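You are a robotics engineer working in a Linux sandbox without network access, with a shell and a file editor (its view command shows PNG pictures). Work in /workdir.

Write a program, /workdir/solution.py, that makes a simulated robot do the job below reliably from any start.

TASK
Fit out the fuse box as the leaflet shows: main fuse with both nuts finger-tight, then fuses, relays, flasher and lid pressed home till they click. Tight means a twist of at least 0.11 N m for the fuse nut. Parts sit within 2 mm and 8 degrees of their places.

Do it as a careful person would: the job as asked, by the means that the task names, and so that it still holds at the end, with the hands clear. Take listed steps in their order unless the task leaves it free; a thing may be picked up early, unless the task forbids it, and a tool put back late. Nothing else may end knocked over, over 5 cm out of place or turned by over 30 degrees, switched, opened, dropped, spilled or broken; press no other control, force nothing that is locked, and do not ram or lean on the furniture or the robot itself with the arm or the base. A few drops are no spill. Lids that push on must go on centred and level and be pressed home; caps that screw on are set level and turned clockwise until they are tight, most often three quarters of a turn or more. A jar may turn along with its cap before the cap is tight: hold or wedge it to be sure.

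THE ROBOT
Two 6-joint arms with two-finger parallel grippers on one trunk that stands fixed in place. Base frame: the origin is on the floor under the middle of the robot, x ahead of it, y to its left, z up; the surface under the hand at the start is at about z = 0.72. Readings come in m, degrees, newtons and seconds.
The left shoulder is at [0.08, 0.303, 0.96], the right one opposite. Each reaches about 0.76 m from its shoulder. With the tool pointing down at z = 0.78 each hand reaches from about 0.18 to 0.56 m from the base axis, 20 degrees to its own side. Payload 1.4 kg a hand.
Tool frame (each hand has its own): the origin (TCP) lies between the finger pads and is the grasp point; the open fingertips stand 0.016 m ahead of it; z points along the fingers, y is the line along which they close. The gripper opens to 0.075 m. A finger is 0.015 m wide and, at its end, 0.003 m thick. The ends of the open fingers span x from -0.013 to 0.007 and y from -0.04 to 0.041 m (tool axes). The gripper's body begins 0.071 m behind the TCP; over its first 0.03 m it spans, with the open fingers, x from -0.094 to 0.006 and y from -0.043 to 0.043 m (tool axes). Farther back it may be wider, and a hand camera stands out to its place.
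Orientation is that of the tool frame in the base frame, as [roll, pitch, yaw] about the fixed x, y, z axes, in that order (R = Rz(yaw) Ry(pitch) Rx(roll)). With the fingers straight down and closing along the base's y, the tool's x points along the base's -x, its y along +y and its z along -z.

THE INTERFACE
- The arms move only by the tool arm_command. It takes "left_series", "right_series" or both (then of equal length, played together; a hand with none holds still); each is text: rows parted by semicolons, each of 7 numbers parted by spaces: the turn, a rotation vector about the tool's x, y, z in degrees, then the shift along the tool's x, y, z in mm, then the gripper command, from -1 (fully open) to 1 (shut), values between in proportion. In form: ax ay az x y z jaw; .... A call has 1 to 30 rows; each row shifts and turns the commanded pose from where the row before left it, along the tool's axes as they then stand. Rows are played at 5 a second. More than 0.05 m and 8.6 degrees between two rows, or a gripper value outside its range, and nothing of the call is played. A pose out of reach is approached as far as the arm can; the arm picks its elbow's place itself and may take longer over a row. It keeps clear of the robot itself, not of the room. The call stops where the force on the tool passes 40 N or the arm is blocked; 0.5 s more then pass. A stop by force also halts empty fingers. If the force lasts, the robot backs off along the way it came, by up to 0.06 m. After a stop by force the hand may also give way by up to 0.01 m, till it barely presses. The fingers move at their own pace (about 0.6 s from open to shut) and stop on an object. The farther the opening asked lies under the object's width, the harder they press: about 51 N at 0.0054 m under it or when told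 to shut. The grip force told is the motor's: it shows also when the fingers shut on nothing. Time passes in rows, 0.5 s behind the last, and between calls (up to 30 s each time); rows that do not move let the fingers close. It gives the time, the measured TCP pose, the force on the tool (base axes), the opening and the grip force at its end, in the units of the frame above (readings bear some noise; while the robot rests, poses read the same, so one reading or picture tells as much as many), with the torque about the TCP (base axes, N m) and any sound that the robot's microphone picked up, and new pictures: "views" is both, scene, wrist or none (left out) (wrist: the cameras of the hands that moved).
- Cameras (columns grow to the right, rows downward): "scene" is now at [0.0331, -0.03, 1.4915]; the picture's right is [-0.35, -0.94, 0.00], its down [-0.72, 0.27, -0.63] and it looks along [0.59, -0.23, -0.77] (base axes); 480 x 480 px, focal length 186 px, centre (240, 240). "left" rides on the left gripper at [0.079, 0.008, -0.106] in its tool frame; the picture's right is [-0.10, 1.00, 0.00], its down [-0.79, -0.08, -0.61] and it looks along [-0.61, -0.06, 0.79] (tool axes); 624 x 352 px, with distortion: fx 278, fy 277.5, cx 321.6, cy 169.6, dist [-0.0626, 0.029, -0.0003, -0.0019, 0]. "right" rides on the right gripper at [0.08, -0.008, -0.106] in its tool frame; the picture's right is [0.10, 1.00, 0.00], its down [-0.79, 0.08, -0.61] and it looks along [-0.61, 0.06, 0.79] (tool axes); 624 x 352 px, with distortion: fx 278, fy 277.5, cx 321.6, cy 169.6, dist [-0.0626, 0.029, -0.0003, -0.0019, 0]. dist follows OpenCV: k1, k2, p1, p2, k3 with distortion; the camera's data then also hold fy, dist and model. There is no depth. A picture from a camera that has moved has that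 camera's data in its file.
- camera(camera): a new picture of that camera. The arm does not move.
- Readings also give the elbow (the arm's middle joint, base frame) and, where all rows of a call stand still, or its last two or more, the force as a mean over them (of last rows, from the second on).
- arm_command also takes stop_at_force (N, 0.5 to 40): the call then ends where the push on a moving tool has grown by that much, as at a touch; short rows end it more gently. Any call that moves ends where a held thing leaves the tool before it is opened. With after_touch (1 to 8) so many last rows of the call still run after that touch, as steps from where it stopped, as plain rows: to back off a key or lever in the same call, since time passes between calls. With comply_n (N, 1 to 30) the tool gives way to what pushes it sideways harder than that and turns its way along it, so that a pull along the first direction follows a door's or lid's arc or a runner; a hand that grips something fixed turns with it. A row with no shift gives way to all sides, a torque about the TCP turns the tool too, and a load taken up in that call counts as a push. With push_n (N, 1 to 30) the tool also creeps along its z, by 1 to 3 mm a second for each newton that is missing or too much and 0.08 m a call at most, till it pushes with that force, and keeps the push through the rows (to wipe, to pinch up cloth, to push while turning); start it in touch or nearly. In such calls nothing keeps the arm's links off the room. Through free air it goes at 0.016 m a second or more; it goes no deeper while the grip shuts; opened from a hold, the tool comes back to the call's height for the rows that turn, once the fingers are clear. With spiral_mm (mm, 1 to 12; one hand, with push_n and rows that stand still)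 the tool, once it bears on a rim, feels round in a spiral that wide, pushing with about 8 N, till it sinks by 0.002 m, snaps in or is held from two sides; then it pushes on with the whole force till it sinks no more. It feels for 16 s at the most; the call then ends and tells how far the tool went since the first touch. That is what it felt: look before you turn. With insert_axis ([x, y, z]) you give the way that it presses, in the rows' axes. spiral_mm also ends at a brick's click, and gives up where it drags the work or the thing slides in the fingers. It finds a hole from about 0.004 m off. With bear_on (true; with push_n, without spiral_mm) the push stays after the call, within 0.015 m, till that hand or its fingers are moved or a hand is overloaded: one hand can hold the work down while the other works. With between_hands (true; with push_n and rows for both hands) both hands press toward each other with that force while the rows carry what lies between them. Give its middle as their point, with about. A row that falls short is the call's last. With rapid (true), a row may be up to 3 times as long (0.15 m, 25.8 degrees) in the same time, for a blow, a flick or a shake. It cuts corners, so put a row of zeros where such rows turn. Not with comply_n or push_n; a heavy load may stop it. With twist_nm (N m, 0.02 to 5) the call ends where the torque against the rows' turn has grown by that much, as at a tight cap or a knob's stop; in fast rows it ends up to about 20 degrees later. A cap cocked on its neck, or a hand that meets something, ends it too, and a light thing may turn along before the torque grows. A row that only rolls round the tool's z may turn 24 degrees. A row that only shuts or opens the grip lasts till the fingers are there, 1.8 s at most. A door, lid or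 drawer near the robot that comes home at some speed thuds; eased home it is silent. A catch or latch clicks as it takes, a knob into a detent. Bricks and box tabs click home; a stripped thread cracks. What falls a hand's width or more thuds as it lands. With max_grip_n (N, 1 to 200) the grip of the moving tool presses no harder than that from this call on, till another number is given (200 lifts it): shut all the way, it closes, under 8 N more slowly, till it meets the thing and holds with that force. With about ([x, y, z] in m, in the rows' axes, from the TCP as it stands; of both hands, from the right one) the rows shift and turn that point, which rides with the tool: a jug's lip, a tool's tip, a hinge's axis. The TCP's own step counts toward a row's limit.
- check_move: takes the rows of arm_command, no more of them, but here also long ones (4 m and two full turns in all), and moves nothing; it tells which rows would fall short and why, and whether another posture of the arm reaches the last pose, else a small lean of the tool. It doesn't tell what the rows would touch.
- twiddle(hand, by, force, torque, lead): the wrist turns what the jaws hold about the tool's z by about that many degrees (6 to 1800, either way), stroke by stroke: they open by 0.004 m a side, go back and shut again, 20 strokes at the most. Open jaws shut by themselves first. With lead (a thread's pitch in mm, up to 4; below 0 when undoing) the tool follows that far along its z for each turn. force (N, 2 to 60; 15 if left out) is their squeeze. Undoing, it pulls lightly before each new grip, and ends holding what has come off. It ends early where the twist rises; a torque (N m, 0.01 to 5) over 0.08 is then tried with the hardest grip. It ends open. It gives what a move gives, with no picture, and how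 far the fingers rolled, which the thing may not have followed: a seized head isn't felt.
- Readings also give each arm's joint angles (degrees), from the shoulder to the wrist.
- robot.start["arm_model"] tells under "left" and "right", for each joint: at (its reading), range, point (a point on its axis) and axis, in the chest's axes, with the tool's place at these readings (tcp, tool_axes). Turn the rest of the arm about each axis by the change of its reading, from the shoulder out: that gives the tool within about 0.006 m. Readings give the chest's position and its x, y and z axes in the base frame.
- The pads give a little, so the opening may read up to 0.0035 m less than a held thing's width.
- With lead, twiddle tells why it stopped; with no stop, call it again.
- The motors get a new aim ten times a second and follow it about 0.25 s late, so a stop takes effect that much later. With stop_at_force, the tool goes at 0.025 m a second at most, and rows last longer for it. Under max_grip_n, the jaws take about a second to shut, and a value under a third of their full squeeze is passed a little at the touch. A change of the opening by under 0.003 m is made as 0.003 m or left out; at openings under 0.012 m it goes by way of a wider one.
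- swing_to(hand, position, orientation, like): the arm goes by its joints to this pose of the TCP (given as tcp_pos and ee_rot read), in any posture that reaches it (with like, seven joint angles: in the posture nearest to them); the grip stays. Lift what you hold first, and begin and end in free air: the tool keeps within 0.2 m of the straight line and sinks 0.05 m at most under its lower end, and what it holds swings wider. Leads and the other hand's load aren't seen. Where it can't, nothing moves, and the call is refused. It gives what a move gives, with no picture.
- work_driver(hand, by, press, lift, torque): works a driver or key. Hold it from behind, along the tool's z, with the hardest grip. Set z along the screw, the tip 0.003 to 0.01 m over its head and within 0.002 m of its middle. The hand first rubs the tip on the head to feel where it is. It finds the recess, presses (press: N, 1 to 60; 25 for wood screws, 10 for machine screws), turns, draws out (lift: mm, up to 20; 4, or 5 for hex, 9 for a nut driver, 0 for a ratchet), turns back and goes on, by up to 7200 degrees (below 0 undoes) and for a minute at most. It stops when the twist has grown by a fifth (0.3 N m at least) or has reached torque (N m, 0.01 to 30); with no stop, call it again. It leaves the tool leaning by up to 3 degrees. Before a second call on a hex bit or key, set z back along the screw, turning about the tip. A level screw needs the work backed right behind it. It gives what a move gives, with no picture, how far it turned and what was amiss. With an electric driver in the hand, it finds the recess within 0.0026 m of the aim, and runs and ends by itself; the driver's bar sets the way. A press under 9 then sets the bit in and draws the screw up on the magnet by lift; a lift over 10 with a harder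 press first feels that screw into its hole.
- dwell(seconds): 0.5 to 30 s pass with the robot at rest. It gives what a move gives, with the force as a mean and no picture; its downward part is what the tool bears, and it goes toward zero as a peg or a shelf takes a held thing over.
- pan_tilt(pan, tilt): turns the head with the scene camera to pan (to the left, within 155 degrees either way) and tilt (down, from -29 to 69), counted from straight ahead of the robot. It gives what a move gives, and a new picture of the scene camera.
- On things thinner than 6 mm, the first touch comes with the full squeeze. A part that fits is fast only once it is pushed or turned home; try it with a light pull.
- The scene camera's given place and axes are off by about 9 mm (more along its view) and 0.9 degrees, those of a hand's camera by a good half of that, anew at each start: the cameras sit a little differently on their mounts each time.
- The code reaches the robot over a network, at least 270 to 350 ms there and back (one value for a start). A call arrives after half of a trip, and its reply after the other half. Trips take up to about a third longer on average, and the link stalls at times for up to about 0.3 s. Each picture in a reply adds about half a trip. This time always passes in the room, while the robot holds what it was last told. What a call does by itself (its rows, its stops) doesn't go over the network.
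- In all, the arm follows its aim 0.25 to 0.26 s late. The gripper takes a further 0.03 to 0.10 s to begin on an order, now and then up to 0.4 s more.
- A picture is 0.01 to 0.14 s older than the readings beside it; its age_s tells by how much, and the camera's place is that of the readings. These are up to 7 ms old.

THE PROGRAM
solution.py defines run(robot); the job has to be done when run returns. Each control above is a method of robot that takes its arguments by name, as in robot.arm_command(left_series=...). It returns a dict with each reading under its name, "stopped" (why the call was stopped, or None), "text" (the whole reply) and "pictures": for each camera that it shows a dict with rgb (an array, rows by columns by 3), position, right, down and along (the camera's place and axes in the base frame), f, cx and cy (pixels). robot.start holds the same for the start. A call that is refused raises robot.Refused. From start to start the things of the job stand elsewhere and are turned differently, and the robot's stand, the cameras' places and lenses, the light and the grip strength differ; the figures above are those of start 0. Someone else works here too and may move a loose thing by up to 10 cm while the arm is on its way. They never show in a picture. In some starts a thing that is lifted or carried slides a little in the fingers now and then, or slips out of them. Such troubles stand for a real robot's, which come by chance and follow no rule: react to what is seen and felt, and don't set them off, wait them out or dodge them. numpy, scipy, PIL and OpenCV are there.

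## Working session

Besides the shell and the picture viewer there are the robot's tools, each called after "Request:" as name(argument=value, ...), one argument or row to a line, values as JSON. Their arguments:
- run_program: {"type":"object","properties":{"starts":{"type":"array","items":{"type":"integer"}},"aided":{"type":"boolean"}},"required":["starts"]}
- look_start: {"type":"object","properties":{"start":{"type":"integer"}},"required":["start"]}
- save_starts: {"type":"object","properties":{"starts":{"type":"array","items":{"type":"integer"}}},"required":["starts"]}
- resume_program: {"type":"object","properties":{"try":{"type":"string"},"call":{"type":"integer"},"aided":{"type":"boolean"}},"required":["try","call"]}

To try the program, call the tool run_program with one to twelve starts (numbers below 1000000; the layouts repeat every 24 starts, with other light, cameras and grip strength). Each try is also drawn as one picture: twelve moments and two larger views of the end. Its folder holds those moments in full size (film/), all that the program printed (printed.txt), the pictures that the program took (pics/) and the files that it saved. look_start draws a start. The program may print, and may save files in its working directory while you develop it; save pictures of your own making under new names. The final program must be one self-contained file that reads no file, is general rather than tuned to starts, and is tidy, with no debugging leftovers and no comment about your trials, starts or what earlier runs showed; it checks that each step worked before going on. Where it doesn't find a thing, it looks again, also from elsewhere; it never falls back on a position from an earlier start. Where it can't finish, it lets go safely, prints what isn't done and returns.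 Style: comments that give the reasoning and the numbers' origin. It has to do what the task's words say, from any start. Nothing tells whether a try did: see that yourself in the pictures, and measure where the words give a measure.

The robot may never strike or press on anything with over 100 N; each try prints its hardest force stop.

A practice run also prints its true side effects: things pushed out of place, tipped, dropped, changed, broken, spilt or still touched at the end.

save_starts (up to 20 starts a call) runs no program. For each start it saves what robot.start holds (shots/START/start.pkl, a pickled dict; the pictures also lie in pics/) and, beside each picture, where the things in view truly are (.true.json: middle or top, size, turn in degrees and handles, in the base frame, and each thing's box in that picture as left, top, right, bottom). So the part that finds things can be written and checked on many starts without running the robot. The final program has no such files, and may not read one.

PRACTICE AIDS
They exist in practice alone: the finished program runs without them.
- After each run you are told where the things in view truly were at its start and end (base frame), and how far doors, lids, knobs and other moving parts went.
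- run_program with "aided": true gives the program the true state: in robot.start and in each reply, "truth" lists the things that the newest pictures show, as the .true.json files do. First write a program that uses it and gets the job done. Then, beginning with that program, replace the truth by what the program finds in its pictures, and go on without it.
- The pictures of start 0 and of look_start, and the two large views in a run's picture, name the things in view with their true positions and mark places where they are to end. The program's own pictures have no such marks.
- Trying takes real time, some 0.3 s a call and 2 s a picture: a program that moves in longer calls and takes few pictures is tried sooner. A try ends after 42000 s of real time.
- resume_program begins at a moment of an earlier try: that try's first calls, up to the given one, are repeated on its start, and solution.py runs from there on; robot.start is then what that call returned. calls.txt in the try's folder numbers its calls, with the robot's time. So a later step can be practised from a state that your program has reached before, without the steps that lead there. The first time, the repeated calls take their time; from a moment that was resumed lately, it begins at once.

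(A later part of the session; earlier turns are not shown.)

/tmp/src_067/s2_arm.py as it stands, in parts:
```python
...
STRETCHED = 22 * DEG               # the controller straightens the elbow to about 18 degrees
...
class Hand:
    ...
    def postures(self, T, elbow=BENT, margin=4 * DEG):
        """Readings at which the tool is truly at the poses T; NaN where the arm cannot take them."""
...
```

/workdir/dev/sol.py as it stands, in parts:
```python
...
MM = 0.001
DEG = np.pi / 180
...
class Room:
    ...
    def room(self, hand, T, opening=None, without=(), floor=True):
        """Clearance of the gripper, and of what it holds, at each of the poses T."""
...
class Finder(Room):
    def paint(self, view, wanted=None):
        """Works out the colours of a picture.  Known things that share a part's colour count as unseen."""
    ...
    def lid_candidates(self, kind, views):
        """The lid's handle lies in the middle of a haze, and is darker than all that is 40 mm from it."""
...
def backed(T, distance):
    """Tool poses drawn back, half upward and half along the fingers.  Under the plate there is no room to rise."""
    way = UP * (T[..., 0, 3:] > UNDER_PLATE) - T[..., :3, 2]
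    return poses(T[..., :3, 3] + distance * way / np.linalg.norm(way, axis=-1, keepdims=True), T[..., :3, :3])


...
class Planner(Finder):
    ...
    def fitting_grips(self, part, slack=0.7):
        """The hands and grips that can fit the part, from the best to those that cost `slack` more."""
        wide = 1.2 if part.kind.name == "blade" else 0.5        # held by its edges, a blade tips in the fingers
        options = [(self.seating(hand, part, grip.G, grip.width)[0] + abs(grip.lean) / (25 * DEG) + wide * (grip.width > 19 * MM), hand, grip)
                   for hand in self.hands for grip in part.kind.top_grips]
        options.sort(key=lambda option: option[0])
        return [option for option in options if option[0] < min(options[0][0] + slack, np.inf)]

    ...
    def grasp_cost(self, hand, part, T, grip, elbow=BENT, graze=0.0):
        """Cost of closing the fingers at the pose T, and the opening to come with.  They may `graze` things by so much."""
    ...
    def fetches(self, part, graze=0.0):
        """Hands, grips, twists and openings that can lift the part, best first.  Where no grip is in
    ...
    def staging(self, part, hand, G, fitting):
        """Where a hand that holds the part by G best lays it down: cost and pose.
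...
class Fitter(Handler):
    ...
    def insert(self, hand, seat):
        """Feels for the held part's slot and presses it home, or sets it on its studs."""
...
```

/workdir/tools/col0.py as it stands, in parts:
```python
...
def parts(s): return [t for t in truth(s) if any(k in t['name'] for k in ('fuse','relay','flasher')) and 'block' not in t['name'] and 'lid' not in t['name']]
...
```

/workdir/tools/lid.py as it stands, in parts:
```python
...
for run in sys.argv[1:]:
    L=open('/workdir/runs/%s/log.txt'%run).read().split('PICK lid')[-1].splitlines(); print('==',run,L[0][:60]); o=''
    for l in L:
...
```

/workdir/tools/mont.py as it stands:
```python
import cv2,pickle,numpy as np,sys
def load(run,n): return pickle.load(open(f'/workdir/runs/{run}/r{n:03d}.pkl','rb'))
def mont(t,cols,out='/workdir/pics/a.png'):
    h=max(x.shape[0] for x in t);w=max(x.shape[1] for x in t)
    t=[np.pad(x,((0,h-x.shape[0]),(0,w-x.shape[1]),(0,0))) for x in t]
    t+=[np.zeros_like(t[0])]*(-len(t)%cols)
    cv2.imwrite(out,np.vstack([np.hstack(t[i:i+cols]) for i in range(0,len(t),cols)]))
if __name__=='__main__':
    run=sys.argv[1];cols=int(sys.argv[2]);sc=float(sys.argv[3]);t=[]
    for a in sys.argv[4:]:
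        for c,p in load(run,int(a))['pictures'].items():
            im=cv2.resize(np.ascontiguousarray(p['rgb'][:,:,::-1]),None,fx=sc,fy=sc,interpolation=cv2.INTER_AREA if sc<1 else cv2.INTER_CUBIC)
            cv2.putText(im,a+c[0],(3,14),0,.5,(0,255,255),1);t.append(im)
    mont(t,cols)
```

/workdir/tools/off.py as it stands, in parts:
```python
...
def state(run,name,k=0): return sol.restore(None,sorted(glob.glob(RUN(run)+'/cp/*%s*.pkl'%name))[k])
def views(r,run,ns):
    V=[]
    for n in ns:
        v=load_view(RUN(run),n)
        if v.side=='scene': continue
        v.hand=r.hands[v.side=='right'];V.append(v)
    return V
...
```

```bash
cd /workdir; cat src/s8_work.py
```

```text
# ---------------------------------------------------------------- handling

DRAG_PUSH = 2.0         # N; keeps the fingers from riding over a part that they drag
PRY_PUSH = 10.0         # N; with the block's own 4 N, it outweighs the lever's 0.45 N m
AWKWARD = 5.0           # a grip that costs more than this is a last resort


class Handler(Planner):
    def shut(self, hand, width):
        """Closes the fingers; tells whether they hold something of this width.  The pads give by up to 3.5 mm."""
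        hand.jaw = 1.0
        hand.play([hand.command] * 3)
        log('shut', hand.side, hand.opening, '%.4f' % width)  #DBG
        return width - 3.5 * MM < hand.opening < width + 2 * MM

    def lower(self, hand, T, within=0.5 * MM):
        """Brings the fingers down until they or their load touch, at about the pose T."""
        way = hand.lever((0, 0, TIP))[1]
        hand.dip(2 * MM + hand.settle(pose(way / way[2] * 2 * MM) @ T, within=within, weight=0.4), 1.2)

    def withdraw(self, hand, distance=0.04):
        """Straight up at first, to get clear of the neighbours; a stretched arm has to draw in as well."""
        path = hand.arc(hand.q + np.array([0, -6, 6, 0, 0, 0]) * DEG)        # at worst: the shoulder up, the elbow in
        for rise in np.array([0, 0.15, 0.4]) * distance * (hand.tool()[0, 3] > UNDER_PLATE):
            corner = shift(z=rise) @ hand.tool()
            with contextlib.suppress(Trouble):
                path = hand.line(corner) + hand.line(backed(corner, distance - rise), start=hand.solve(corner))
        hand.follow(path)

    def back_away(self, hand):
        """Draws the fingers out from between those of the other hand: 50 mm, or as far as the arm can."""
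        q = hand.postures(hand.tool() @ poses(np.outer([1, 2, 3, 4], -12.5 * MM * Z), np.eye(3)), STRETCHED - 4 * DEG, DEG)
        hand.follow(q[~np.isnan(q[:, 0])])

    def check_place(self, hand, part, G, read):
        if part.T[0, 3] < UNDER_PLATE - 0.02 or part.T[2, 3] > self.bench + 0.06:
            return        # the camera would see only the plate, or the lid's dark handle against the dark box
        view, before = self.look(hand), part.T
        if (not self.locate(part, view, read) or self.block_astray(view)) and np.linalg.norm(before[:3, 3] - part.doubted) > 0.015:
            part.doubted = before[:3, 3]        # if it is found here again, it was only glare
            raise Trouble("the %s or the block is not where it was" % part.name)
        if np.isnan(hand.postures(part.T @ G, STRETCHED)[0]) and np.linalg.norm(between(before, part.T)[3:]) < 20 * DEG:
            part.T = pose(part.T[:3, 3], before[:3, :3])        # the arm cannot follow this turn, but the fingers will undo it

    def approach(self, hand, part, G):
        """Brings the hand to 35 mm from the pose G in the part's frame, and makes sure that the part is there."""
        self.travel(hand, hand.solve(backed(part.T @ G, 0.035)))
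        self.check_place(hand, part, G, True)

    def close_in(self, hand, part, G):
        """A move ends some millimetres off, so the fingers are set right before they pass the part's top."""
        depth = apply(part.T, part.kind.body.corners)[:, 2].max() - apply(part.T @ G, PAD)[:, 2].min()
        above = backed(part.T @ G, np.clip(depth + 5 * MM, 8 * MM, 30 * MM))
        hand.go(above)
        hand.settle(above, within=1.5 * MM, tries=12)
        self.check_place(hand, part, G, False)
        if depth > 8 * MM:
            hand.go(backed(part.T @ G, 4 * MM), 5 * MM)

    def drag(self, part, hand, path, move):
        log('DRAG', part.name, hand.side, move / MM, hand.solve(path[0]) / DEG, np.arccos(-path[:, 2, 2]) / DEG, part.T[:3, 3] / MM)  #DBG
        hand.set_opening(0.0)
        start = part.T
        self.approach(hand, part, inv(start) @ path[0])
        T, end = pose((part.T - start)[:3, 3]) @ path        # how it is turned does not matter
        hand.go(backed(T, 12 * MM))
        hand.settle(backed(T, 10 * MM), within=1.5 * MM)
        hand.settle(T, within=1.2 * MM)
        hand.follow(hand.line(end, 4 * MM), learn=False, push=DRAG_PUSH)
        log('dragged', hand.force); shot(hand.view(), [(part.kind.shape, pose(move) @ part.T)], 'dragged', size=150)  #DBG
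        part.T = pose(move) @ part.T
        self.withdraw(hand)
        self.search_again(part)
        log('MOVED', None if part.T is None else (part.T - start)[:3, 3] / MM)  #DBG

    def pick(self, hand, part, grip, opening, twist=0.0, anyhow=False):
        """Lifts a part, unless it lies otherwise than it seemed.  Returns whether it is held as planned.
        If `anyhow`, another hold will do as well."""
        log('PICK', part.name, hand.side, grip.up, grip.G[:3, 1], '%.0f %.0f' % (grip.lean / DEG, twist / DEG), '%.4f %.4f' % (grip.depth, opening))  #DBG
        hand.set_opening(opening)
        G = pose(R=rot(grip.up * twist)) @ grip.G
        expected = part.T @ G
        self.approach(hand, part, G)
        if part.kind.name == "flasher" and abs(grip.up[2]) < 0.5:        # it may have rolled, which does not matter to the grip
            roll = turn(z=heading(part.kind.up(part.T)) - heading(grip.up))
            G, grip = roll @ G, Grip(part.kind, roll[:3, :3] @ grip.up, roll[:3, :3] @ grip.G[:3, 1], grip.lean, grip.depth, grip.out)
        if (np.abs(between(expected, part.T @ G)) > np.array([15, 15, 15, 30, 30, 30]) * U6).any():
            log('OTHERWISE')  #DBG
            return False
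        self.close_in(hand, part, G)
        if grip.touch:
            self.lower(hand, part.T @ G)
        else:
            hand.settle(part.T @ G, weight=0.7)
        planned = self.shut(hand, grip.width)
        if not (planned or anyhow and part.kind.thinnest < hand.opening < opening - 2 * MM):
            hand.set_opening(opening)
            raise Trouble("the fingers missed the " + part.name)
        grasp = inv(hand.tool()) @ part.T @ pose(R=rot(grip.up * twist))
        hand.load, hand.grip, part.source, part.doubted = part, inv(grip.G), part.T, np.inf
        hand.grip[:3, :3] = rot(rotvec(grasp[:3, :3] @ hand.grip[:3, :3].T) * Y) @ hand.grip[:3, :3]        # the pads square the rest
        hand.grip[0, 3] = grasp[0, 3]
        if not grip.touch:
            hand.grip[2, 3] = grasp[2, 3]
        if self.plugged(part):
            self.pry(hand)
        self.withdraw(hand)
        hand.check_load()
        return planned

    def pry(self, hand):
        """The block would come up with a part that is plugged into it.  So the fingers rock on their tips,
        which levers the part out and holds the block down."""
        T = hand.tool()
        side = np.sign(apply(inv(T), self.block[:3, 3])[1])
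        pivot = np.array([0, side * (hand.opening / 2 + 3 * MM), TIP])
        for angle in range(0, 57, 8):        # its pins are 6.5 mm long, and the nearer begins 5.3 mm from the pivot
            hand.press(T @ pose(pivot) @ turn(x=side * angle * DEG) @ pose(-pivot), pivot, -PRY_PUSH * UP, onward=angle > 0)
            log('pry', between(T, hand.tool()) / U6, hand.force, hand.moment, hand.opening); hand.view()  #DBG
        hand.ease()
        rocked = hand.tool()
        hand.go(shift(z=0.025) @ rocked)
        view = self.look(hand)
        self.paint(view)
        if self.block_astray(view):
            hand.go(rocked)
            hand.load = None
            raise Trouble("the block came up as well")

    def lay(self, hand, P):
        part, T = hand.load, P @ inv(hand.grip)
        log('LAY', part.name, P[:3, 3], part.kind.up(P))  #DBG
        part.shunned.append(P[:3, 3])        # unless it gets there
        self.travel(hand, hand.solve(shift(z=0.03) @ T))
        hand.go(shift(z=4 * MM) @ T)
        hand.check_load()
        self.lower(hand, T, 1.2 * MM)
        part.shunned.pop()
        part.T = pose((hand.tool() @ hand.grip - P)[:3, 3] * (1, 1, 0)) @ P
        hand.set_opening(hand.opening + 0.012)
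        hand.load = None
        self.withdraw(hand)

    def hand_over(self, giver, fitting):
        taker, part = self.other(giver), giver.load
        P, grip = self.meeting(giver, taker, fitting)
        if P is None:
            raise Trouble("no handover was found for the " + part.name)
        log('MEET', P[:3, 3], (P @ inv(giver.grip))[:3, 2], (P @ grip.G)[:3, 2], grip.G[:3, 1], '%.0f' % (grip.lean / DEG))  #DBG
        self.in_hand(giver, P @ inv(giver.grip))
        taker.set_opening(grip.width + 0.01)
        P = giver.tool() @ giver.grip
        self.travel(taker, taker.solve(P @ grip.G @ shift(z=-0.05)), alone=False)
        taker.go(P @ grip.G @ shift(z=-0.02))
        taker.settle(P @ grip.G @ shift(z=-0.02), within=1.5 * MM)
        view = self.look(taker)
        Q = self.trace_held(part.kind, P, [view], 4, 1)
        printed = read_print(part.kind, Q, [view])
        if np.linalg.norm(between(Q, printed)[3:]) < 30 * DEG:
            Q = printed
        elif part.kind.name == "flasher" or not part.reread:        # if it is found as before, it was only glare
            giver.grip, part.reread = inv(giver.tool()) @ printed, True
            raise Trouble("the %s may be held the wrong way round" % part.name)
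        taker.go(Q @ grip.G @ shift(z=-3 * MM))
        taker.settle(Q @ grip.G)
        if not self.shut(taker, grip.width):
            taker.set_opening(grip.width + 0.01)
            raise Trouble("the %s hand missed the %s" % (taker.side, part.name))
        giver.set_opening(giver.opening + 0.012)
        taker.play([taker.command])
        taker.load, taker.grip, giver.load = part, inv(grip.G), None
        taker.grip[[0, 2], 3] = (inv(taker.tool()) @ Q)[[0, 2], 3]
        self.back_away(giver)
        taker.check_load()
        return taker

    def move(self, part, fetches, fitting):
        """Lifts a part to a better place.  A leaning grip can turn it from a face that is of no use."""
        options, useless = [], not self.ways(part, part.kind.up(part.T), fitting)
        for hand in self.hands:
            own = [option for option in fetches if option[1] is hand]
            for cost, _, grip, twist, opening in own[:4] + [option for option in own[4:] if useless and abs(option[2].lean) > 35 * DEG][:4]:
                options.append((cost + self.staging(part, hand, grip.G, fitting)[0], hand, grip, opening, twist))
        cost, hand, grip, opening, twist = min(options, key=lambda option: option[0])
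        if cost == np.inf:
            raise Trouble("there is no place for the " + part.name)
        planned = self.pick(hand, part, grip, opening, twist, anyhow=True)
        if hand.load is not None:
            self.put_down(hand, fitting)
            if not planned or twist or part.T[2, :3] @ grip.up < 0.97:        # it may have turned or toppled
                self.search_again(part)

    def improve(self, part, fitting, limit):
        """Makes a part easier to take.  It is dragged if the best grip costs more than `limit`; if it
        cannot be got at, its neighbour has to make way, or the fingers squeeze in beside a fixture."""
        fetches = self.fetches(part)
        dragging = None if fetches and fetches[0][0] < limit else self.dragging(part, 0.5)
        if dragging is not None:
            return self.drag(part, *dragging)
        if fetches:
            return self.move(part, fetches, fitting)
        gaps = {other: np.linalg.norm(apply(other.T, other.kind.shape.edges[0]) - part.T[:3, 3], axis=1).min()
                for other in self.parts if other is not part and other.T is not None and not other.fitted}
        for other in sorted(gaps, key=gaps.get):
            if gaps[other] < 0.1 and self.fetches(other):
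                return self.move(other, self.fetches(other), self.fitting_grips(other))
        fetches = self.fetches(part, 3 * MM)
        if fetches:
            return self.move(part, fetches, fitting)
        dragging = self.dragging(part, np.inf)
        if dragging is None:
            raise Trouble("no grip can lift the " + part.name)
        self.drag(part, *dragging)

    def bring(self, part):
        """Gets the part into a hand that can fit it."""
        for slack, limit in [(0.7, AWKWARD)] * 3 + [(2.0, np.inf)] * 3:
            fitting = self.fitting_grips(part, slack)
            if not fitting:
                raise Trouble("no grip can fit the " + part.name)
            way = self.direct(part, fitting)
            if way is None:
                self.improve(part, fitting, limit)
                continue
            hand, grip, opening = way
            if self.pick(hand, part, grip, opening):
                return hand if grip.up[2] > 0.5 else self.hand_over(hand, self.fitting_grips(part, slack + 0.5))
        raise Trouble("the %s could not be brought to its seat" % part.name)

    def put_down(self, hand, fitting):
        P = self.staging(hand.load, hand, inv(hand.grip), fitting)[1]
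        if P is None and not hand.load.kind.flat:
            raise Trouble("there is no place for the " + hand.load.name)
        self.lay(hand, hand.load.source if P is None else P)
```

```bash
cd /workdir; cat > /tmp/a.py <<'E'
from off import *
r=state('069_start105','trouble',2); lid=r.parts[-1]
for h in r.hands: h.load=None
V=views(r,'069_start105',range(208,214))
import inspect
print(inspect.getsource(Finder.search_again))
print(inspect.getsource(Finder.lid_candidates))
E
cd tools; python3 /tmp/a.py; cat ../tools/tlid.py
```

```text
import sys,os; sys.path.insert(0,'/workdir/tools')
from off import *
for run in sys.argv[1:]:
    try: r,V=survey_of(run); f=state(run,'found')
    except Exception as e: print(run,'--',e); continue
    lid=r.parts[-1]; r.leaflet=f.leaflet; R=f.parts[-1].T
    for v in V: r.paint(v)
    t=time.time(); O=r.lid_candidates(lid.kind,V); out=[]
    for s,T,seen in O:
        near=R is not None and np.linalg.norm((T-R)[:3,3])<.04
        out.append('%.2f'%s+(' <%s tilt %.1f>'%(np.round((T-R)[:3,3]*1e3).astype(int),np.arccos(T[2,2].clip(0,1))/DEG) if near else '@%d,%d'%tuple(apply(inv(r.box),T[:3,3])[:2]*100)))
    print(run,'%.0fs'%(time.time()-t),' | '.join(out),flush=True)Traceback (most recent call last):
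  File "/tmp/a.py", line 1, in <module>
    from off import *
ModuleNotFoundError: No module named 'off'
```

```bash
cd /workdir; cat src/s3k_kinds.py; sed -n '/def solids/,/def route/p' src/s5_room.py
```

```text
# ---------------------------------------------------------------- the parts
# A part's frame has its origin in the middle of its body; when it is fitted, its axes are the box's,
# and its head points up.  Sizes were measured with the hand cameras.

X, Y, Z = np.eye(3)
# The flat of a finger near its tip, in the tool frame.
PAD = np.array([(x, 0, 16 - s) for s in np.arange(0, 26, 0.5) for x in np.arange(6, -7.1 - 1.1 * s, -0.5)]) * MM


class Grip:
    """A way to hold a part: closing along `across` from the side `up`, with the tool leaning by `lean`.

    The fingers reach `depth` under the part's face.  They are `aside` from its middle, or else they
    leave `out` of its head free for the other hand.  `G` is the tool's pose in the part's frame.
    """

    def __init__(self, kind, up, across, lean, depth, out=None, aside=0.0):
        if kind.name == "main" and abs(across[1]) > 0.5:
            depth = min(depth, 9 * MM)                                      # clear of the holes in its tabs
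        self.touch = depth > np.ptp(kind.body.corners @ up) - 0.5 * MM      # the fingertips go down to the bench
        self.up, self.lean, self.depth, self.out = up, lean, depth, out
        corners = kind.shape.corners if abs(across[2]) > 0.5 else kind.body.corners
        low, high = (corners @ across).min(), (corners @ across).max()
        self.width = high - low
        R = rot((0, -lean, 0))
        pad = PAD @ R.T
        sunk = depth - pad[:, 2].max()
        touching = pad[pad[:, 2] + sunk > 0, 0]
        along = -max(touching.mean(), touching.max() - 12.5 * MM) if out is None else kind.half[2] - out - touching.max()
        face = pose(up * (kind.body.corners @ up).max() + across * (low + high) / 2, np.array([np.cross(up, across), across, -up]).T)
        self.G = face @ pose((along + aside, 0, sunk), R)
        self.cost = abs(lean) / (30 * DEG) + 3 * (1 - depth / kind.deepest(up)) + 0.7 * abs(across[2]) + abs(aside) / (6 * MM)


class Kind:
    """A sort of part.

    ups    directions that can point up when it lies, one of each set that looks alike
    depth  how far below its head the fingers hold it when they fit it (mm)
    entry  how far above its seat it first meets the box (mm)
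    turns  how many turns about its z fit its seat
    """

    def __init__(self, name, solids, ups, depth, entry, turns=2):
        self.name, self.shape, self.ups = name, Shape(solids, name == "flasher"), np.array(ups, float)
        self.body, self.colour = solids[0], solids[0].colour
        self.opaque = Shape(solids[:1], False) if name == "lid" else self.shape
        self.half = self.body.corners.max(0)
        self.thinnest = 2 * self.half.min() - 3.5 * MM        # the least opening of fingers that hold it: the pads give
        self.depth, self.entry = depth * MM, entry * MM
        self.hover = 42 * MM if name == "lid" else self.entry + 12 * MM        # the lid has to clear the relays
        self.foot = self.shape.low * Z
        self.turns = np.array([turn(z=2 * np.pi * k / turns) for k in range(turns)])
        self.flat = name in ("nut", "main", "lid")        # fitted as it lies; the others lie on their side

    def resting(self, up, x, y, yaw, level):
        """Poses on a level surface; `yaw` is the heading of the head, or else of the part's x."""
        ahead = X if abs(up[2]) > 0.5 else unit(Z - up[2] * up)
        R = Rotation.from_rotvec(np.multiply.outer(yaw, UP)).as_matrix() @ np.array([ahead, np.cross(up, ahead), up])
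        corners = self.body.corners if self.name == "blade" else self.shape.corners
        return poses(np.stack(np.broadcast_arrays(x, y, level - (corners @ up).min()), -1), R)

    def up(self, T):
        """The direction of the part that points up at the pose T."""
        if self.name == "flasher" and abs(T[2, 2]) < 0.7:
            return unit(T[2, :3] * (1, 1, 0))
        normals = self.body.planes[:, :3]
        return normals[(normals @ T[2, :3]).argmax()].round(6)

    def acrosses(self, up):
        """The directions along which the fingers can close, coming from `up`."""
        if abs(up[2]) < 0.5:
            lines = [np.cross(Z, up), Z]
        elif self.name == "nut":
            lines = [rot((0, 0, k * 60 * DEG)) @ Y for k in range(3)]
        else:
            lines = [Y, X]
        if self.name == "main" and up[2] < 0.5:        # its tabs are in the way
            lines = lines[1:]
        return [sign * line for line in lines for sign in (1, -1)]

    def deepest(self, up):
        """How deep the fingers go for a part that lies on the bench."""
        height = np.ptp(self.shape.corners @ up)
        return self.depth if up[2] > 0.5 else height if height < 8 * MM else min(height - 2 * MM, 21 * MM)

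    def top_grips(self):
        """Grips for fitting it."""
        return [Grip(self, Z, across, lean * DEG, self.depth) for across in self.acrosses(Z) for lean in (0, 10, 20, 30, 40, 48, -15, -30)]

    def offering_grips(self, up):
        """Grips that leave its head free for the other hand."""
        out = min(self.depth + 2.5 * MM, 1.22 * self.half[2])
        if up[2] < -0.5:
            return [Grip(self, up, Y, -30 * DEG, 2 * self.half[2] - out)]        # the hands cannot face each other squarely
        return [Grip(self, up, np.cross(Z, up), lean * DEG, self.deepest(up), out) for lean in (0, -15, -30, 12)]

    def prying_grips(self):
        """Grips by its ends, right down to what it is plugged into."""
        return [Grip(self, Z, across, 0.0, 2 * self.half[2]) for across in (X, -X)]

    def any_grips(self, up, asides=(0,)):
        """Grips for moving it."""
        return [Grip(self, up, across, lean * DEG, self.deepest(up) * share, aside=aside * MM) for aside in asides
                for across in self.acrosses(up) for lean in (0, 15, 30, 40, 50, -20, -37, -40) for share in (1.0, 0.7)]


def centred(size, colour, at=(0, 0, 0)):
    return brick(np.array(at) - np.array(size) / 2, np.array(at) + np.array(size) / 2, colour)


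def blade(colour):
    pins = [centred((5.2, 0.7, 6.5), "neutral", (x, 0, -9.4)) for x in (-4.65, 4.65)]
    return Kind("blade", [centred((19.1, 5.1, 12.3), colour)] + pins, [Y, X, Z], 7, 6.5)


def cartridge(colour):
    return Kind("cartridge", [centred((12, 14, 22), colour)], [X, Y, Z], 6, 12.5)


def relay(colour):
    pins = [centred((0.8, 6.3, 11), "warm", (8.4, 0, -18))]
    pins += [centred((6.3, 0.8, 11), "warm", (x, y, -18)) for x, y in ((0, 8.4), (0, -8.4), (-8.0, 0))]
    return Kind("relay", [centred((28, 28, 25), colour)] + pins, [-Y, -Z, Z], 11, 11, turns=1)


KINDS = {**{colour + " blade": blade(colour) for colour in ("red", "blue", "yellow", "green", "warm")},
         **{colour + " cartridge": cartridge(colour) for colour in ("pink", "green")},
         **{colour + " relay": relay(colour) for colour in ("neutral", "blue")},
         "flasher": Kind("flasher", [prism(14, -10, 13, "neutral"), prism(14, -13, -10, "black")]
                         + [centred((6.3, 0.8, 11), "warm", (0, y, -18.5)) for y in (-5, 5)], [Y, -Z, Z], 11, 11),
         "nut": Kind("nut", [prism(7.5, -5, 5, "neutral", 6)], [Z, Y], 10, 14.2, turns=24),
         "main": Kind("main", [centred((18, 26, 12), "neutral")] + [centred((16, 21, 1.5), "warm", (0, y, -5.25)) for y in (-23.5, 23.5)],
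                      [Z, -Z, X], 12, 16),
         "lid": Kind("lid", [centred((14.5, 50, 14), "dark"), brick((-71, -98.5, -52), (71, 98.5, -7), None)], [Z], 11.5, 5.5)}


class Part:
    """One part of the job.  `seat` is its pose in the box frame when it is fitted."""

    def __init__(self, name, kind, x, y, z, black=None):
        self.name, self.kind, self.seat = name, KINDS[kind], shift(x * MM, y * MM, z * MM)
        self.black = black      # what tells the horn relay from the pump relay
        self.shade = 0.0        # how dark it looked
        self.T = self.source = None        # where it was last seen, and where it was last lifted from
        self.turned = 0.0       # how far a nut has been screwed on
        self.shunned = []       # places where it could not be laid down
        self.ends = None        # how much lettering its head and its foot have shown from near
        self.upset = False      # whether it may lie on any of its faces
        self.doubted = np.inf   # the place where a near view did not show it
        self.fitted = self.done = self.reread = False


def parts_list():
    """The parts in the order of the leaflet."""
    blades = [("10 A", "red"), ("15 A", "blue"), ("20 A", "yellow"), ("10 A", "red"),
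              ("30 A", "green"), ("15 A", "blue"), ("5 A", "warm"), ("20 A", "yellow")]
    return [Part("main fuse", "main", 0.5, -43, 9.3), Part("left nut", "nut", 0.5, -18, 9.8), Part("right nut", "nut", 0.5, -68, 9.8),
            Part("30 A cartridge", "pink cartridge", 0.6, 74, -1.5), Part("40 A cartridge", "green cartridge", 0.6, 36, -1.5),
            Part("horn relay", "neutral relay", 43.5, 70.1, 12.5, True), Part("fan relay", "blue relay", 43.5, 23.1, 12.5),
            Part("pump relay", "neutral relay", 43.5, -23.9, 12.5, False), Part("flasher", "flasher", 43.5, -70, 13),
            *[Part("%s fuse of slot %d" % (rating, k + 1), colour + " blade", -43.4, 70 - 20 * k, 6.15)
              for k, (rating, colour) in enumerate(blades)],
            Part("lid", "lid", 0, 0, 46.5)]
    def solids(self, without=()):
        return [bounds(body, T) for body, T in self.bodies(without)]

    def room(self, hand, T, opening=None, without=(), floor=True):
        """Clearance of the gripper, and of what it holds, at each of the poses T."""
        points, radii = gripper_points(round(hand.opening if opening is None else opening, 3))
        if hand.load is not None and hand.load not in without:
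            skin = apply(hand.grip, hand.load.kind.shape.edges[0, ::3]).astype(np.float32)
            points, radii = np.vstack([points, skin]), np.r_[radii, np.zeros(len(skin), np.float32)]
        T = np.reshape(T, (-1, 4, 4))
        room = clearances(T, points, radii, self.solids(without))
        return np.minimum(room, lowest(T, points, radii) - self.bench) if floor else room

    def first_clear(self, hand, T, cost, needed, elbow=BENT, **options):
        """The postures for the poses T that are in reach and clear of things, cheapest first."""
        q = hand.postures(T, elbow)
        fine = np.flatnonzero(~np.isnan(q[:, 0]))
        fine = fine[np.argsort(cost(q)[fine])]
        for first in range(0, len(fine), 16):
            some = fine[first:first + 16]
            yield from q[some[self.room(hand, T[some], **options) > needed]]

    def raised(self, hand, T, up, needed):
        """A posture that has the tool `up` above the pose T, as a list; an empty one if there is none.
        A stretched arm can rise only by drawing in, one under the plate only by reaching out."""
        above = poses(T[:3, 3] + up * (UP + np.outer((0, -0.4, -1, 1), unit((T[:3, 3] - hand.shoulder) * (1, 1, 0)))), T[:3, :3])
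        q = hand.postures(above, STRETCHED, DEG)
        fine = ~np.isnan(q[:, 0])
        return [q[fine][np.minimum(self.room(hand, above[fine]), max(needed, 0)).argmax()]] if up > 0 and fine.any() else []

    def route(self, hand, goal):
```

```bash
cd /workdir; cat > /tmp/a.py <<'E'
import sys; sys.path.insert(0,'/workdir/tools')
from off import *
r=state('069_start105','trouble',2); lid=r.parts[-1]
for h in r.hands: h.load=None
V=views(r,'069_start105',range(208,214))
lid.T=None
for v in V: r.paint(v)
O=r.lid_candidates(lid.kind,V); lid.T=O[0][1]; print(lid.T.round(3)); print(r.box.round(3))
pickle.dump(lid.T,open('/tmp/lidT.pkl','wb'))
for slack in (0.7,2.0):
    F=r.fitting_grips(lid,slack)
    for c,h,g in F:
        T=lid.T@g.G
        print(slack,'%.2f'%c,h.side,g.G[:3,1].round(1),round(g.lean/DEG),'q',(h.postures(T,STRETCHED)/DEG).round(0),r.grasp_cost(h,lid,T,g),'room',r.room(h,backed(T,1.5*MM),g.width+.016,[],floor=False).round(4))
for o in r.fetches(lid)[:12]: print('%.2f'%o[0],o[1].side,o[2].G[:3,1].round(1),round(o[2].lean/DEG),o[3:], r.staging(lid,o[1],o[2].G,F)[0])
E
python3 /tmp/a.py; sed -n '/def postures/,/def solve/p' src/s2_arm.py
```

```text
[[ 0.96 -0.19  0.19  0.5 ]
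 [ 0.21  0.97 -0.09  0.15]
 [-0.17  0.13  0.98  0.79]
 [ 0.    0.    0.    1.  ]]
[[ 0.99 -0.1   0.    0.48]
 [ 0.1   0.99  0.    0.17]
 [ 0.    0.    1.    0.75]
 [ 0.    0.    0.    1.  ]]
0.7 0.30 left [1. 0. 0.] 0 q [nan nan nan nan nan nan] (inf, None) room [0.]
0.7 0.30 left [-1.  0.  0.] 0 q [nan nan nan nan nan nan] (inf, None) room [0.]
0.7 0.50 left [0. 1. 0.] 0 q [nan nan nan nan nan nan] (inf, None) room [0.]
0.7 0.50 left [ 0. -1.  0.] 0 q [nan nan nan nan nan nan] (inf, None) room [0.]
0.7 0.70 left [1. 0. 0.] 10 q [ 20.  67.  40.  80.  81. -57.] (inf, None) room [0.]
0.7 0.70 left [-1.  0.  0.] 10 q [nan nan nan nan nan nan] (inf, None) room [0.]
0.7 0.90 left [0. 1. 0.] 10 q [18. 67. 41. 76. 95. 30.] (inf, None) room [0.]
0.7 0.90 left [ 0. -1.  0.] 10 q [nan nan nan nan nan nan] (inf, None) room [0.]
2.0 0.30 left [1. 0. 0.] 0 q [nan nan nan nan nan nan] (inf, None) room [0.]
2.0 0.30 left [-1.  0.  0.] 0 q [nan nan nan nan nan nan] (inf, None) room [0.]
2.0 0.50 left [0. 1. 0.] 0 q [nan nan nan nan nan nan] (inf, None) room [0.]
2.0 0.50 left [ 0. -1.  0.] 0 q [nan nan nan nan nan nan] (inf, None) room [0.]
2.0 0.70 left [1. 0. 0.] 10 q [ 20.  67.  40.  80.  81. -57.] (inf, None) room [0.]
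2.0 0.70 left [-1.  0.  0.] 10 q [nan nan nan nan nan nan] (inf, None) room [0.]
2.0 0.90 left [0. 1. 0.] 10 q [18. 67. 41. 76. 95. 30.] (inf, None) room [0.]
2.0 0.90 left [ 0. -1.  0.] 10 q [nan nan nan nan nan nan] (inf, None) room [0.]
2.0 1.10 left [1. 0. 0.] 20 q [ 17.  59.  55.  68.  72. -59.] (np.float64(0.108798295266607), np.float64(0.0305)) room [0.]
2.0 1.10 left [-1.  0.  0.] 20 q [nan nan nan nan nan nan] (inf, None) room [0.]
2.0 1.32 left [0. 1. 0.] 20 q [ 20.  54.  64.  57. 100.  31.] (np.float64(0.0), np.float64(0.066)) room [0.]
2.0 1.32 left [ 0. -1.  0.] 20 q [nan nan nan nan nan nan] (inf, None) room [0.]
2.0 1.35 left [1. 0. 0.] -15 q [nan nan nan nan nan nan] (inf, None) room [0.]
2.0 1.35 left [-1.  0.  0.] -15 q [ 10.  53.  70.  63.  78. 113.] (np.float64(0.7499800231714929), np.float64(0.0305)) room [0.]
2.0 1.50 left [1. 0. 0.] 30 q [ 13.  53.  66.  59.  64. -61.] (np.float64(0.0), np.float64(0.0305)) room [0.]
2.0 1.50 left [-1.  0.  0.] 30 q [nan nan nan nan nan nan] (inf, None) room [0.]
2.0 1.57 left [1. 0. 0.] -30 q [nan nan nan nan nan nan] (inf, None) room [0.]
2.0 1.57 left [-1.  0.  0.] -30 q [  5.  50.  81.  51.  64. 110.] (np.float64(0.5785717355700482), np.float64(0.0305)) room [0.]
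2.0 1.74 left [0. 1. 0.] 30 q [ 22.  45.  81.  40. 105.  31.] (np.float64(0.0), np.float64(0.066)) room [0.]
2.0 1.74 left [ 0. -1.  0.] 30 q [nan nan nan nan nan nan] (inf, None) room [0.]
2.0 1.90 left [1. 0. 0.] 40 q [ 10.  49.  75.  50.  55. -62.] (np.float64(0.0), np.float64(0.0305)) room [0.]
2.0 1.90 left [-1.  0.  0.] 40 q [nan nan nan nan nan nan] (inf, None) room [0.]
2.0 2.17 left [0. 1. 0.] 40 q [ 24.  39.  94.  25. 111.  30.] (np.float64(0.0), np.float64(0.066)) room [0.]
2.0 2.17 left [ 0. -1.  0.] 40 q [nan nan nan nan nan nan] (inf, None) room [0.]
2.0 2.22 left [1. 0. 0.] 48 q [  7.  47.  81.  43.  47. -63.] (np.float64(0.0), np.float64(0.0305)) room [0.]
2.0 2.22 left [-1.  0.  0.] 48 q [nan nan nan nan nan nan] (inf, None) room [0.]
0.63 left [0. 1. 0.] 15 (np.float64(0.0), np.float64(0.066)) inf
1.00 left [0. 1. 0.] 30 (np.float64(0.0), np.float64(0.066)) inf
1.00 left [1. 0. 0.] 30 (np.float64(0.0), np.float64(0.0305)) 12.169737040664288
1.12 left [1. 0. 0.] 15 (np.float64(0.0), np.float64(0.0305)) inf
1.33 left [0. 1. 0.] 40 (np.float64(0.0), np.float64(0.066)) 10.393508009285826
1.33 left [1. 0. 0.] 40 (np.float64(0.0), np.float64(0.0305)) 10.393508009285815
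1.35 left [-1.  0.  0.] -20 (np.float64(0.0), np.float64(0.0305)) inf
1.57 left [0. 1. 0.] 15 (np.float64(0.0), np.float64(0.066)) inf
1.67 left [0. 1. 0.] 50 (np.float64(0.0), np.float64(0.066)) 9.63810768955387
1.67 left [1. 0. 0.] 50 (np.float64(0.0), np.float64(0.0305)) 9.63810768955387
1.75 left [-1.  0.  0.] -37 (np.float64(0.0), np.float64(0.0305)) inf
1.90 left [0. 1. 0.] 30 (np.float64(0.0), np.float64(0.066)) inf
    def postures(self, T, elbow=BENT, margin=4 * DEG):
        """Readings at which the tool is truly at the poses T; NaN where the arm cannot take them."""
        true = self.angles(T) * self.signs + self.zeros
        q = true - self.offsets
        near = ((q > self.limits[:, 0] - 5 * DEG) & (q < self.limits[:, 1] + 5 * DEG)).all(-1)
        for _ in range(5 * near.any()):
            q[near] = true[near] - self.slip(q[near])
        fine = near & ((q > self.limits[:, 0] + margin) & (q < self.limits[:, 1] - margin)).all(-1) & (q[..., 2] > elbow)
        return np.where(fine[..., None], q, np.nan)

    def solve(self, T):
```

```bash
cd /workdir; for d in runs/05[59]_* runs/064_* runs/067_*; do echo "$(basename $d): $(grep -a 'PICK lid\|LAY lid\|RESULT lid\|lid slipped' $d/log.txt | sed 's/^\[[^]]*\] //; s/PICK lid //; s/\[-*0 -*0 1\]//; s/0.0115.*//; s/TROUBLE the lid slipped from the fingers/SLIP/' | tr '\n' ';' | cut -c1-230)"; done
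```

```text
055_start48: 
055_start58: 
055_start60: 
055_start62: 
055_start67: 
055_start70: 
055_start71: 
055_start90: 
059_start49: left [0. 0. 1.] [-1.  0.  0.] 10 0 ;RESULT lid;
059_start51: left [-0. -0.  1.] [1. 0. 0.] 0 0 ;LAY lid [0.32 0.18 0.77] [-0. -0.  1.];right [0. 0. 1.] [1. 0. 0.] 20 0 ;RESULT lid;
059_start69: left [-0. -0.  1.] [0. 1. 0.] 30 0 ;LAY lid [0.32 0.12 0.77] [-0. -0.  1.];right [0. 0. 1.] [1. 0. 0.] 0 0 ;RESULT lid;
059_start72: left [-0. -0.  1.] [-1.  0.  0.] 50 0 ;LAY lid [0.36 0.02 0.77] [-0. -0.  1.];right [0. 0. 1.] [ 0. -1.  0.] 20 0 ;right [0. 0. 1.] [0. 1. 0.] 20 0 ;RESULT lid;
059_start74: 
059_start82: left [0. 0. 1.] [0. 1. 0.] 30 0 ;RESULT lid;
059_start84: left [-0. -0.  1.] [-1.  0.  0.] 50 0 ;LAY lid [ 0.36 -0.04  0.77] [-0. -0.  1.];left [0. 0. 1.] [ 0. -1.  0.] 48 0 ;RESULT lid;
059_start95: 
064_start1004: right [-0. -0.  1.] [-1.  0.  0.] 15 0 ;right [-0. -0.  1.] [-1.  0.  0.] 15 0 ;right [-0. -0.  1.] [-1.  0.  0.] 15 0 ;right [-0. -0.  1.] [-1.  0.  0.] 15 0 ;right [-0. -0.  1.] [ 0. -1.  0.] -37 0 ;right [-0. -0.  1.] [0. 1. 0.
064_start1006: left [-0. -0.  1.] [1. 0. 0.] 30 0 ;left [-0. -0.  1.] [1. 0. 0.] 15 0 ;LAY lid [0.32 0.18 0.77] [-0. -0.  1.];right [0. 0. 1.] [1. 0. 0.] 20 0 ;RESULT lid;
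064_start1010: 
064_start1025: left [0. 0. 1.] [0. 1. 0.] 20 0 ;RESULT lid;
064_start1030: left [-0. -0.  1.] [1. 0. 0.] 30 0 ;LAY lid [0.32 0.18 0.77] [-0. -0.  1.];right [0. 0. 1.] [1. 0. 0.] 20 0 ;RESULT lid;
064_start1045: left [-0. -0.  1.] [-1.  0.  0.] 30 0 ;LAY lid [0.34 0.1  0.77] [-0. -0.  1.];right [0. 0. 1.] [1. 0. 0.] 0 0 ;RESULT lid;
064_start1050: left [0. 0. 1.] [-1.  0.  0.] 0 0 ;RESULT lid;
064_start1055: left [-0. -0.  1.] [1. 0. 0.] 0 0 ;LAY lid [0.32 0.18 0.77] [-0. -0.  1.];right [0. 0. 1.] [-1.  0.  0.] 20 0 ;RESULT lid;
067_start100: left [0. 0. 1.] [-1.  0.  0.] 10 0 ;RESULT lid;
067_start101: left [-0. -0.  1.] [0. 1. 0.] 30 0 ;LAY lid [0.56 0.3  0.77] [-0. -0.  1.];left [0. 0. 1.] [0. 1. 0.] 30 0 ;left [0. 0. 1.] [0. 1. 0.] 30 0 ;left [0. 0. 1.] [0. 1. 0.] 30 0 ;RESULT lid;
067_start102: left [0. 0. 1.] [1. 0. 0.] 0 0 ;RESULT lid;
067_start103: left [0. 0. 1.] [0. 1. 0.] 30 0 ;
067_start104: left [-0. -0.  1.] [1. 0. 0.] 30 0 ;LAY lid [0.34 0.1  0.77] [-0. -0.  1.];right [0. 0. 1.] [1. 0. 0.] 10 0 ;RESULT lid;
067_start105: left [0. 0. 1.] [1. 0. 0.] 0 0 ;RESULT lid;
067_start106: left [0. 0. 1.] [ 0. -1.  0.] 30 0 ;RESULT lid;
067_start107: left [0. 0. 1.] [0. 1. 0.] 20 0 ;RESULT lid;grep: runs/055_start48/log.txt: No such file or directory
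grep: runs/055_start58/log.txt: No such file or directory
grep: runs/055_start60/log.txt: No such file or directory
grep: runs/055_start62/log.txt: No such file or directory
grep: runs/055_start67/log.txt: No such file or directory
grep: runs/055_start70/log.txt: No such file or directory
grep: runs/055_start71/log.txt: No such file or directory
grep: runs/055_start90/log.txt: No such file or directory
```

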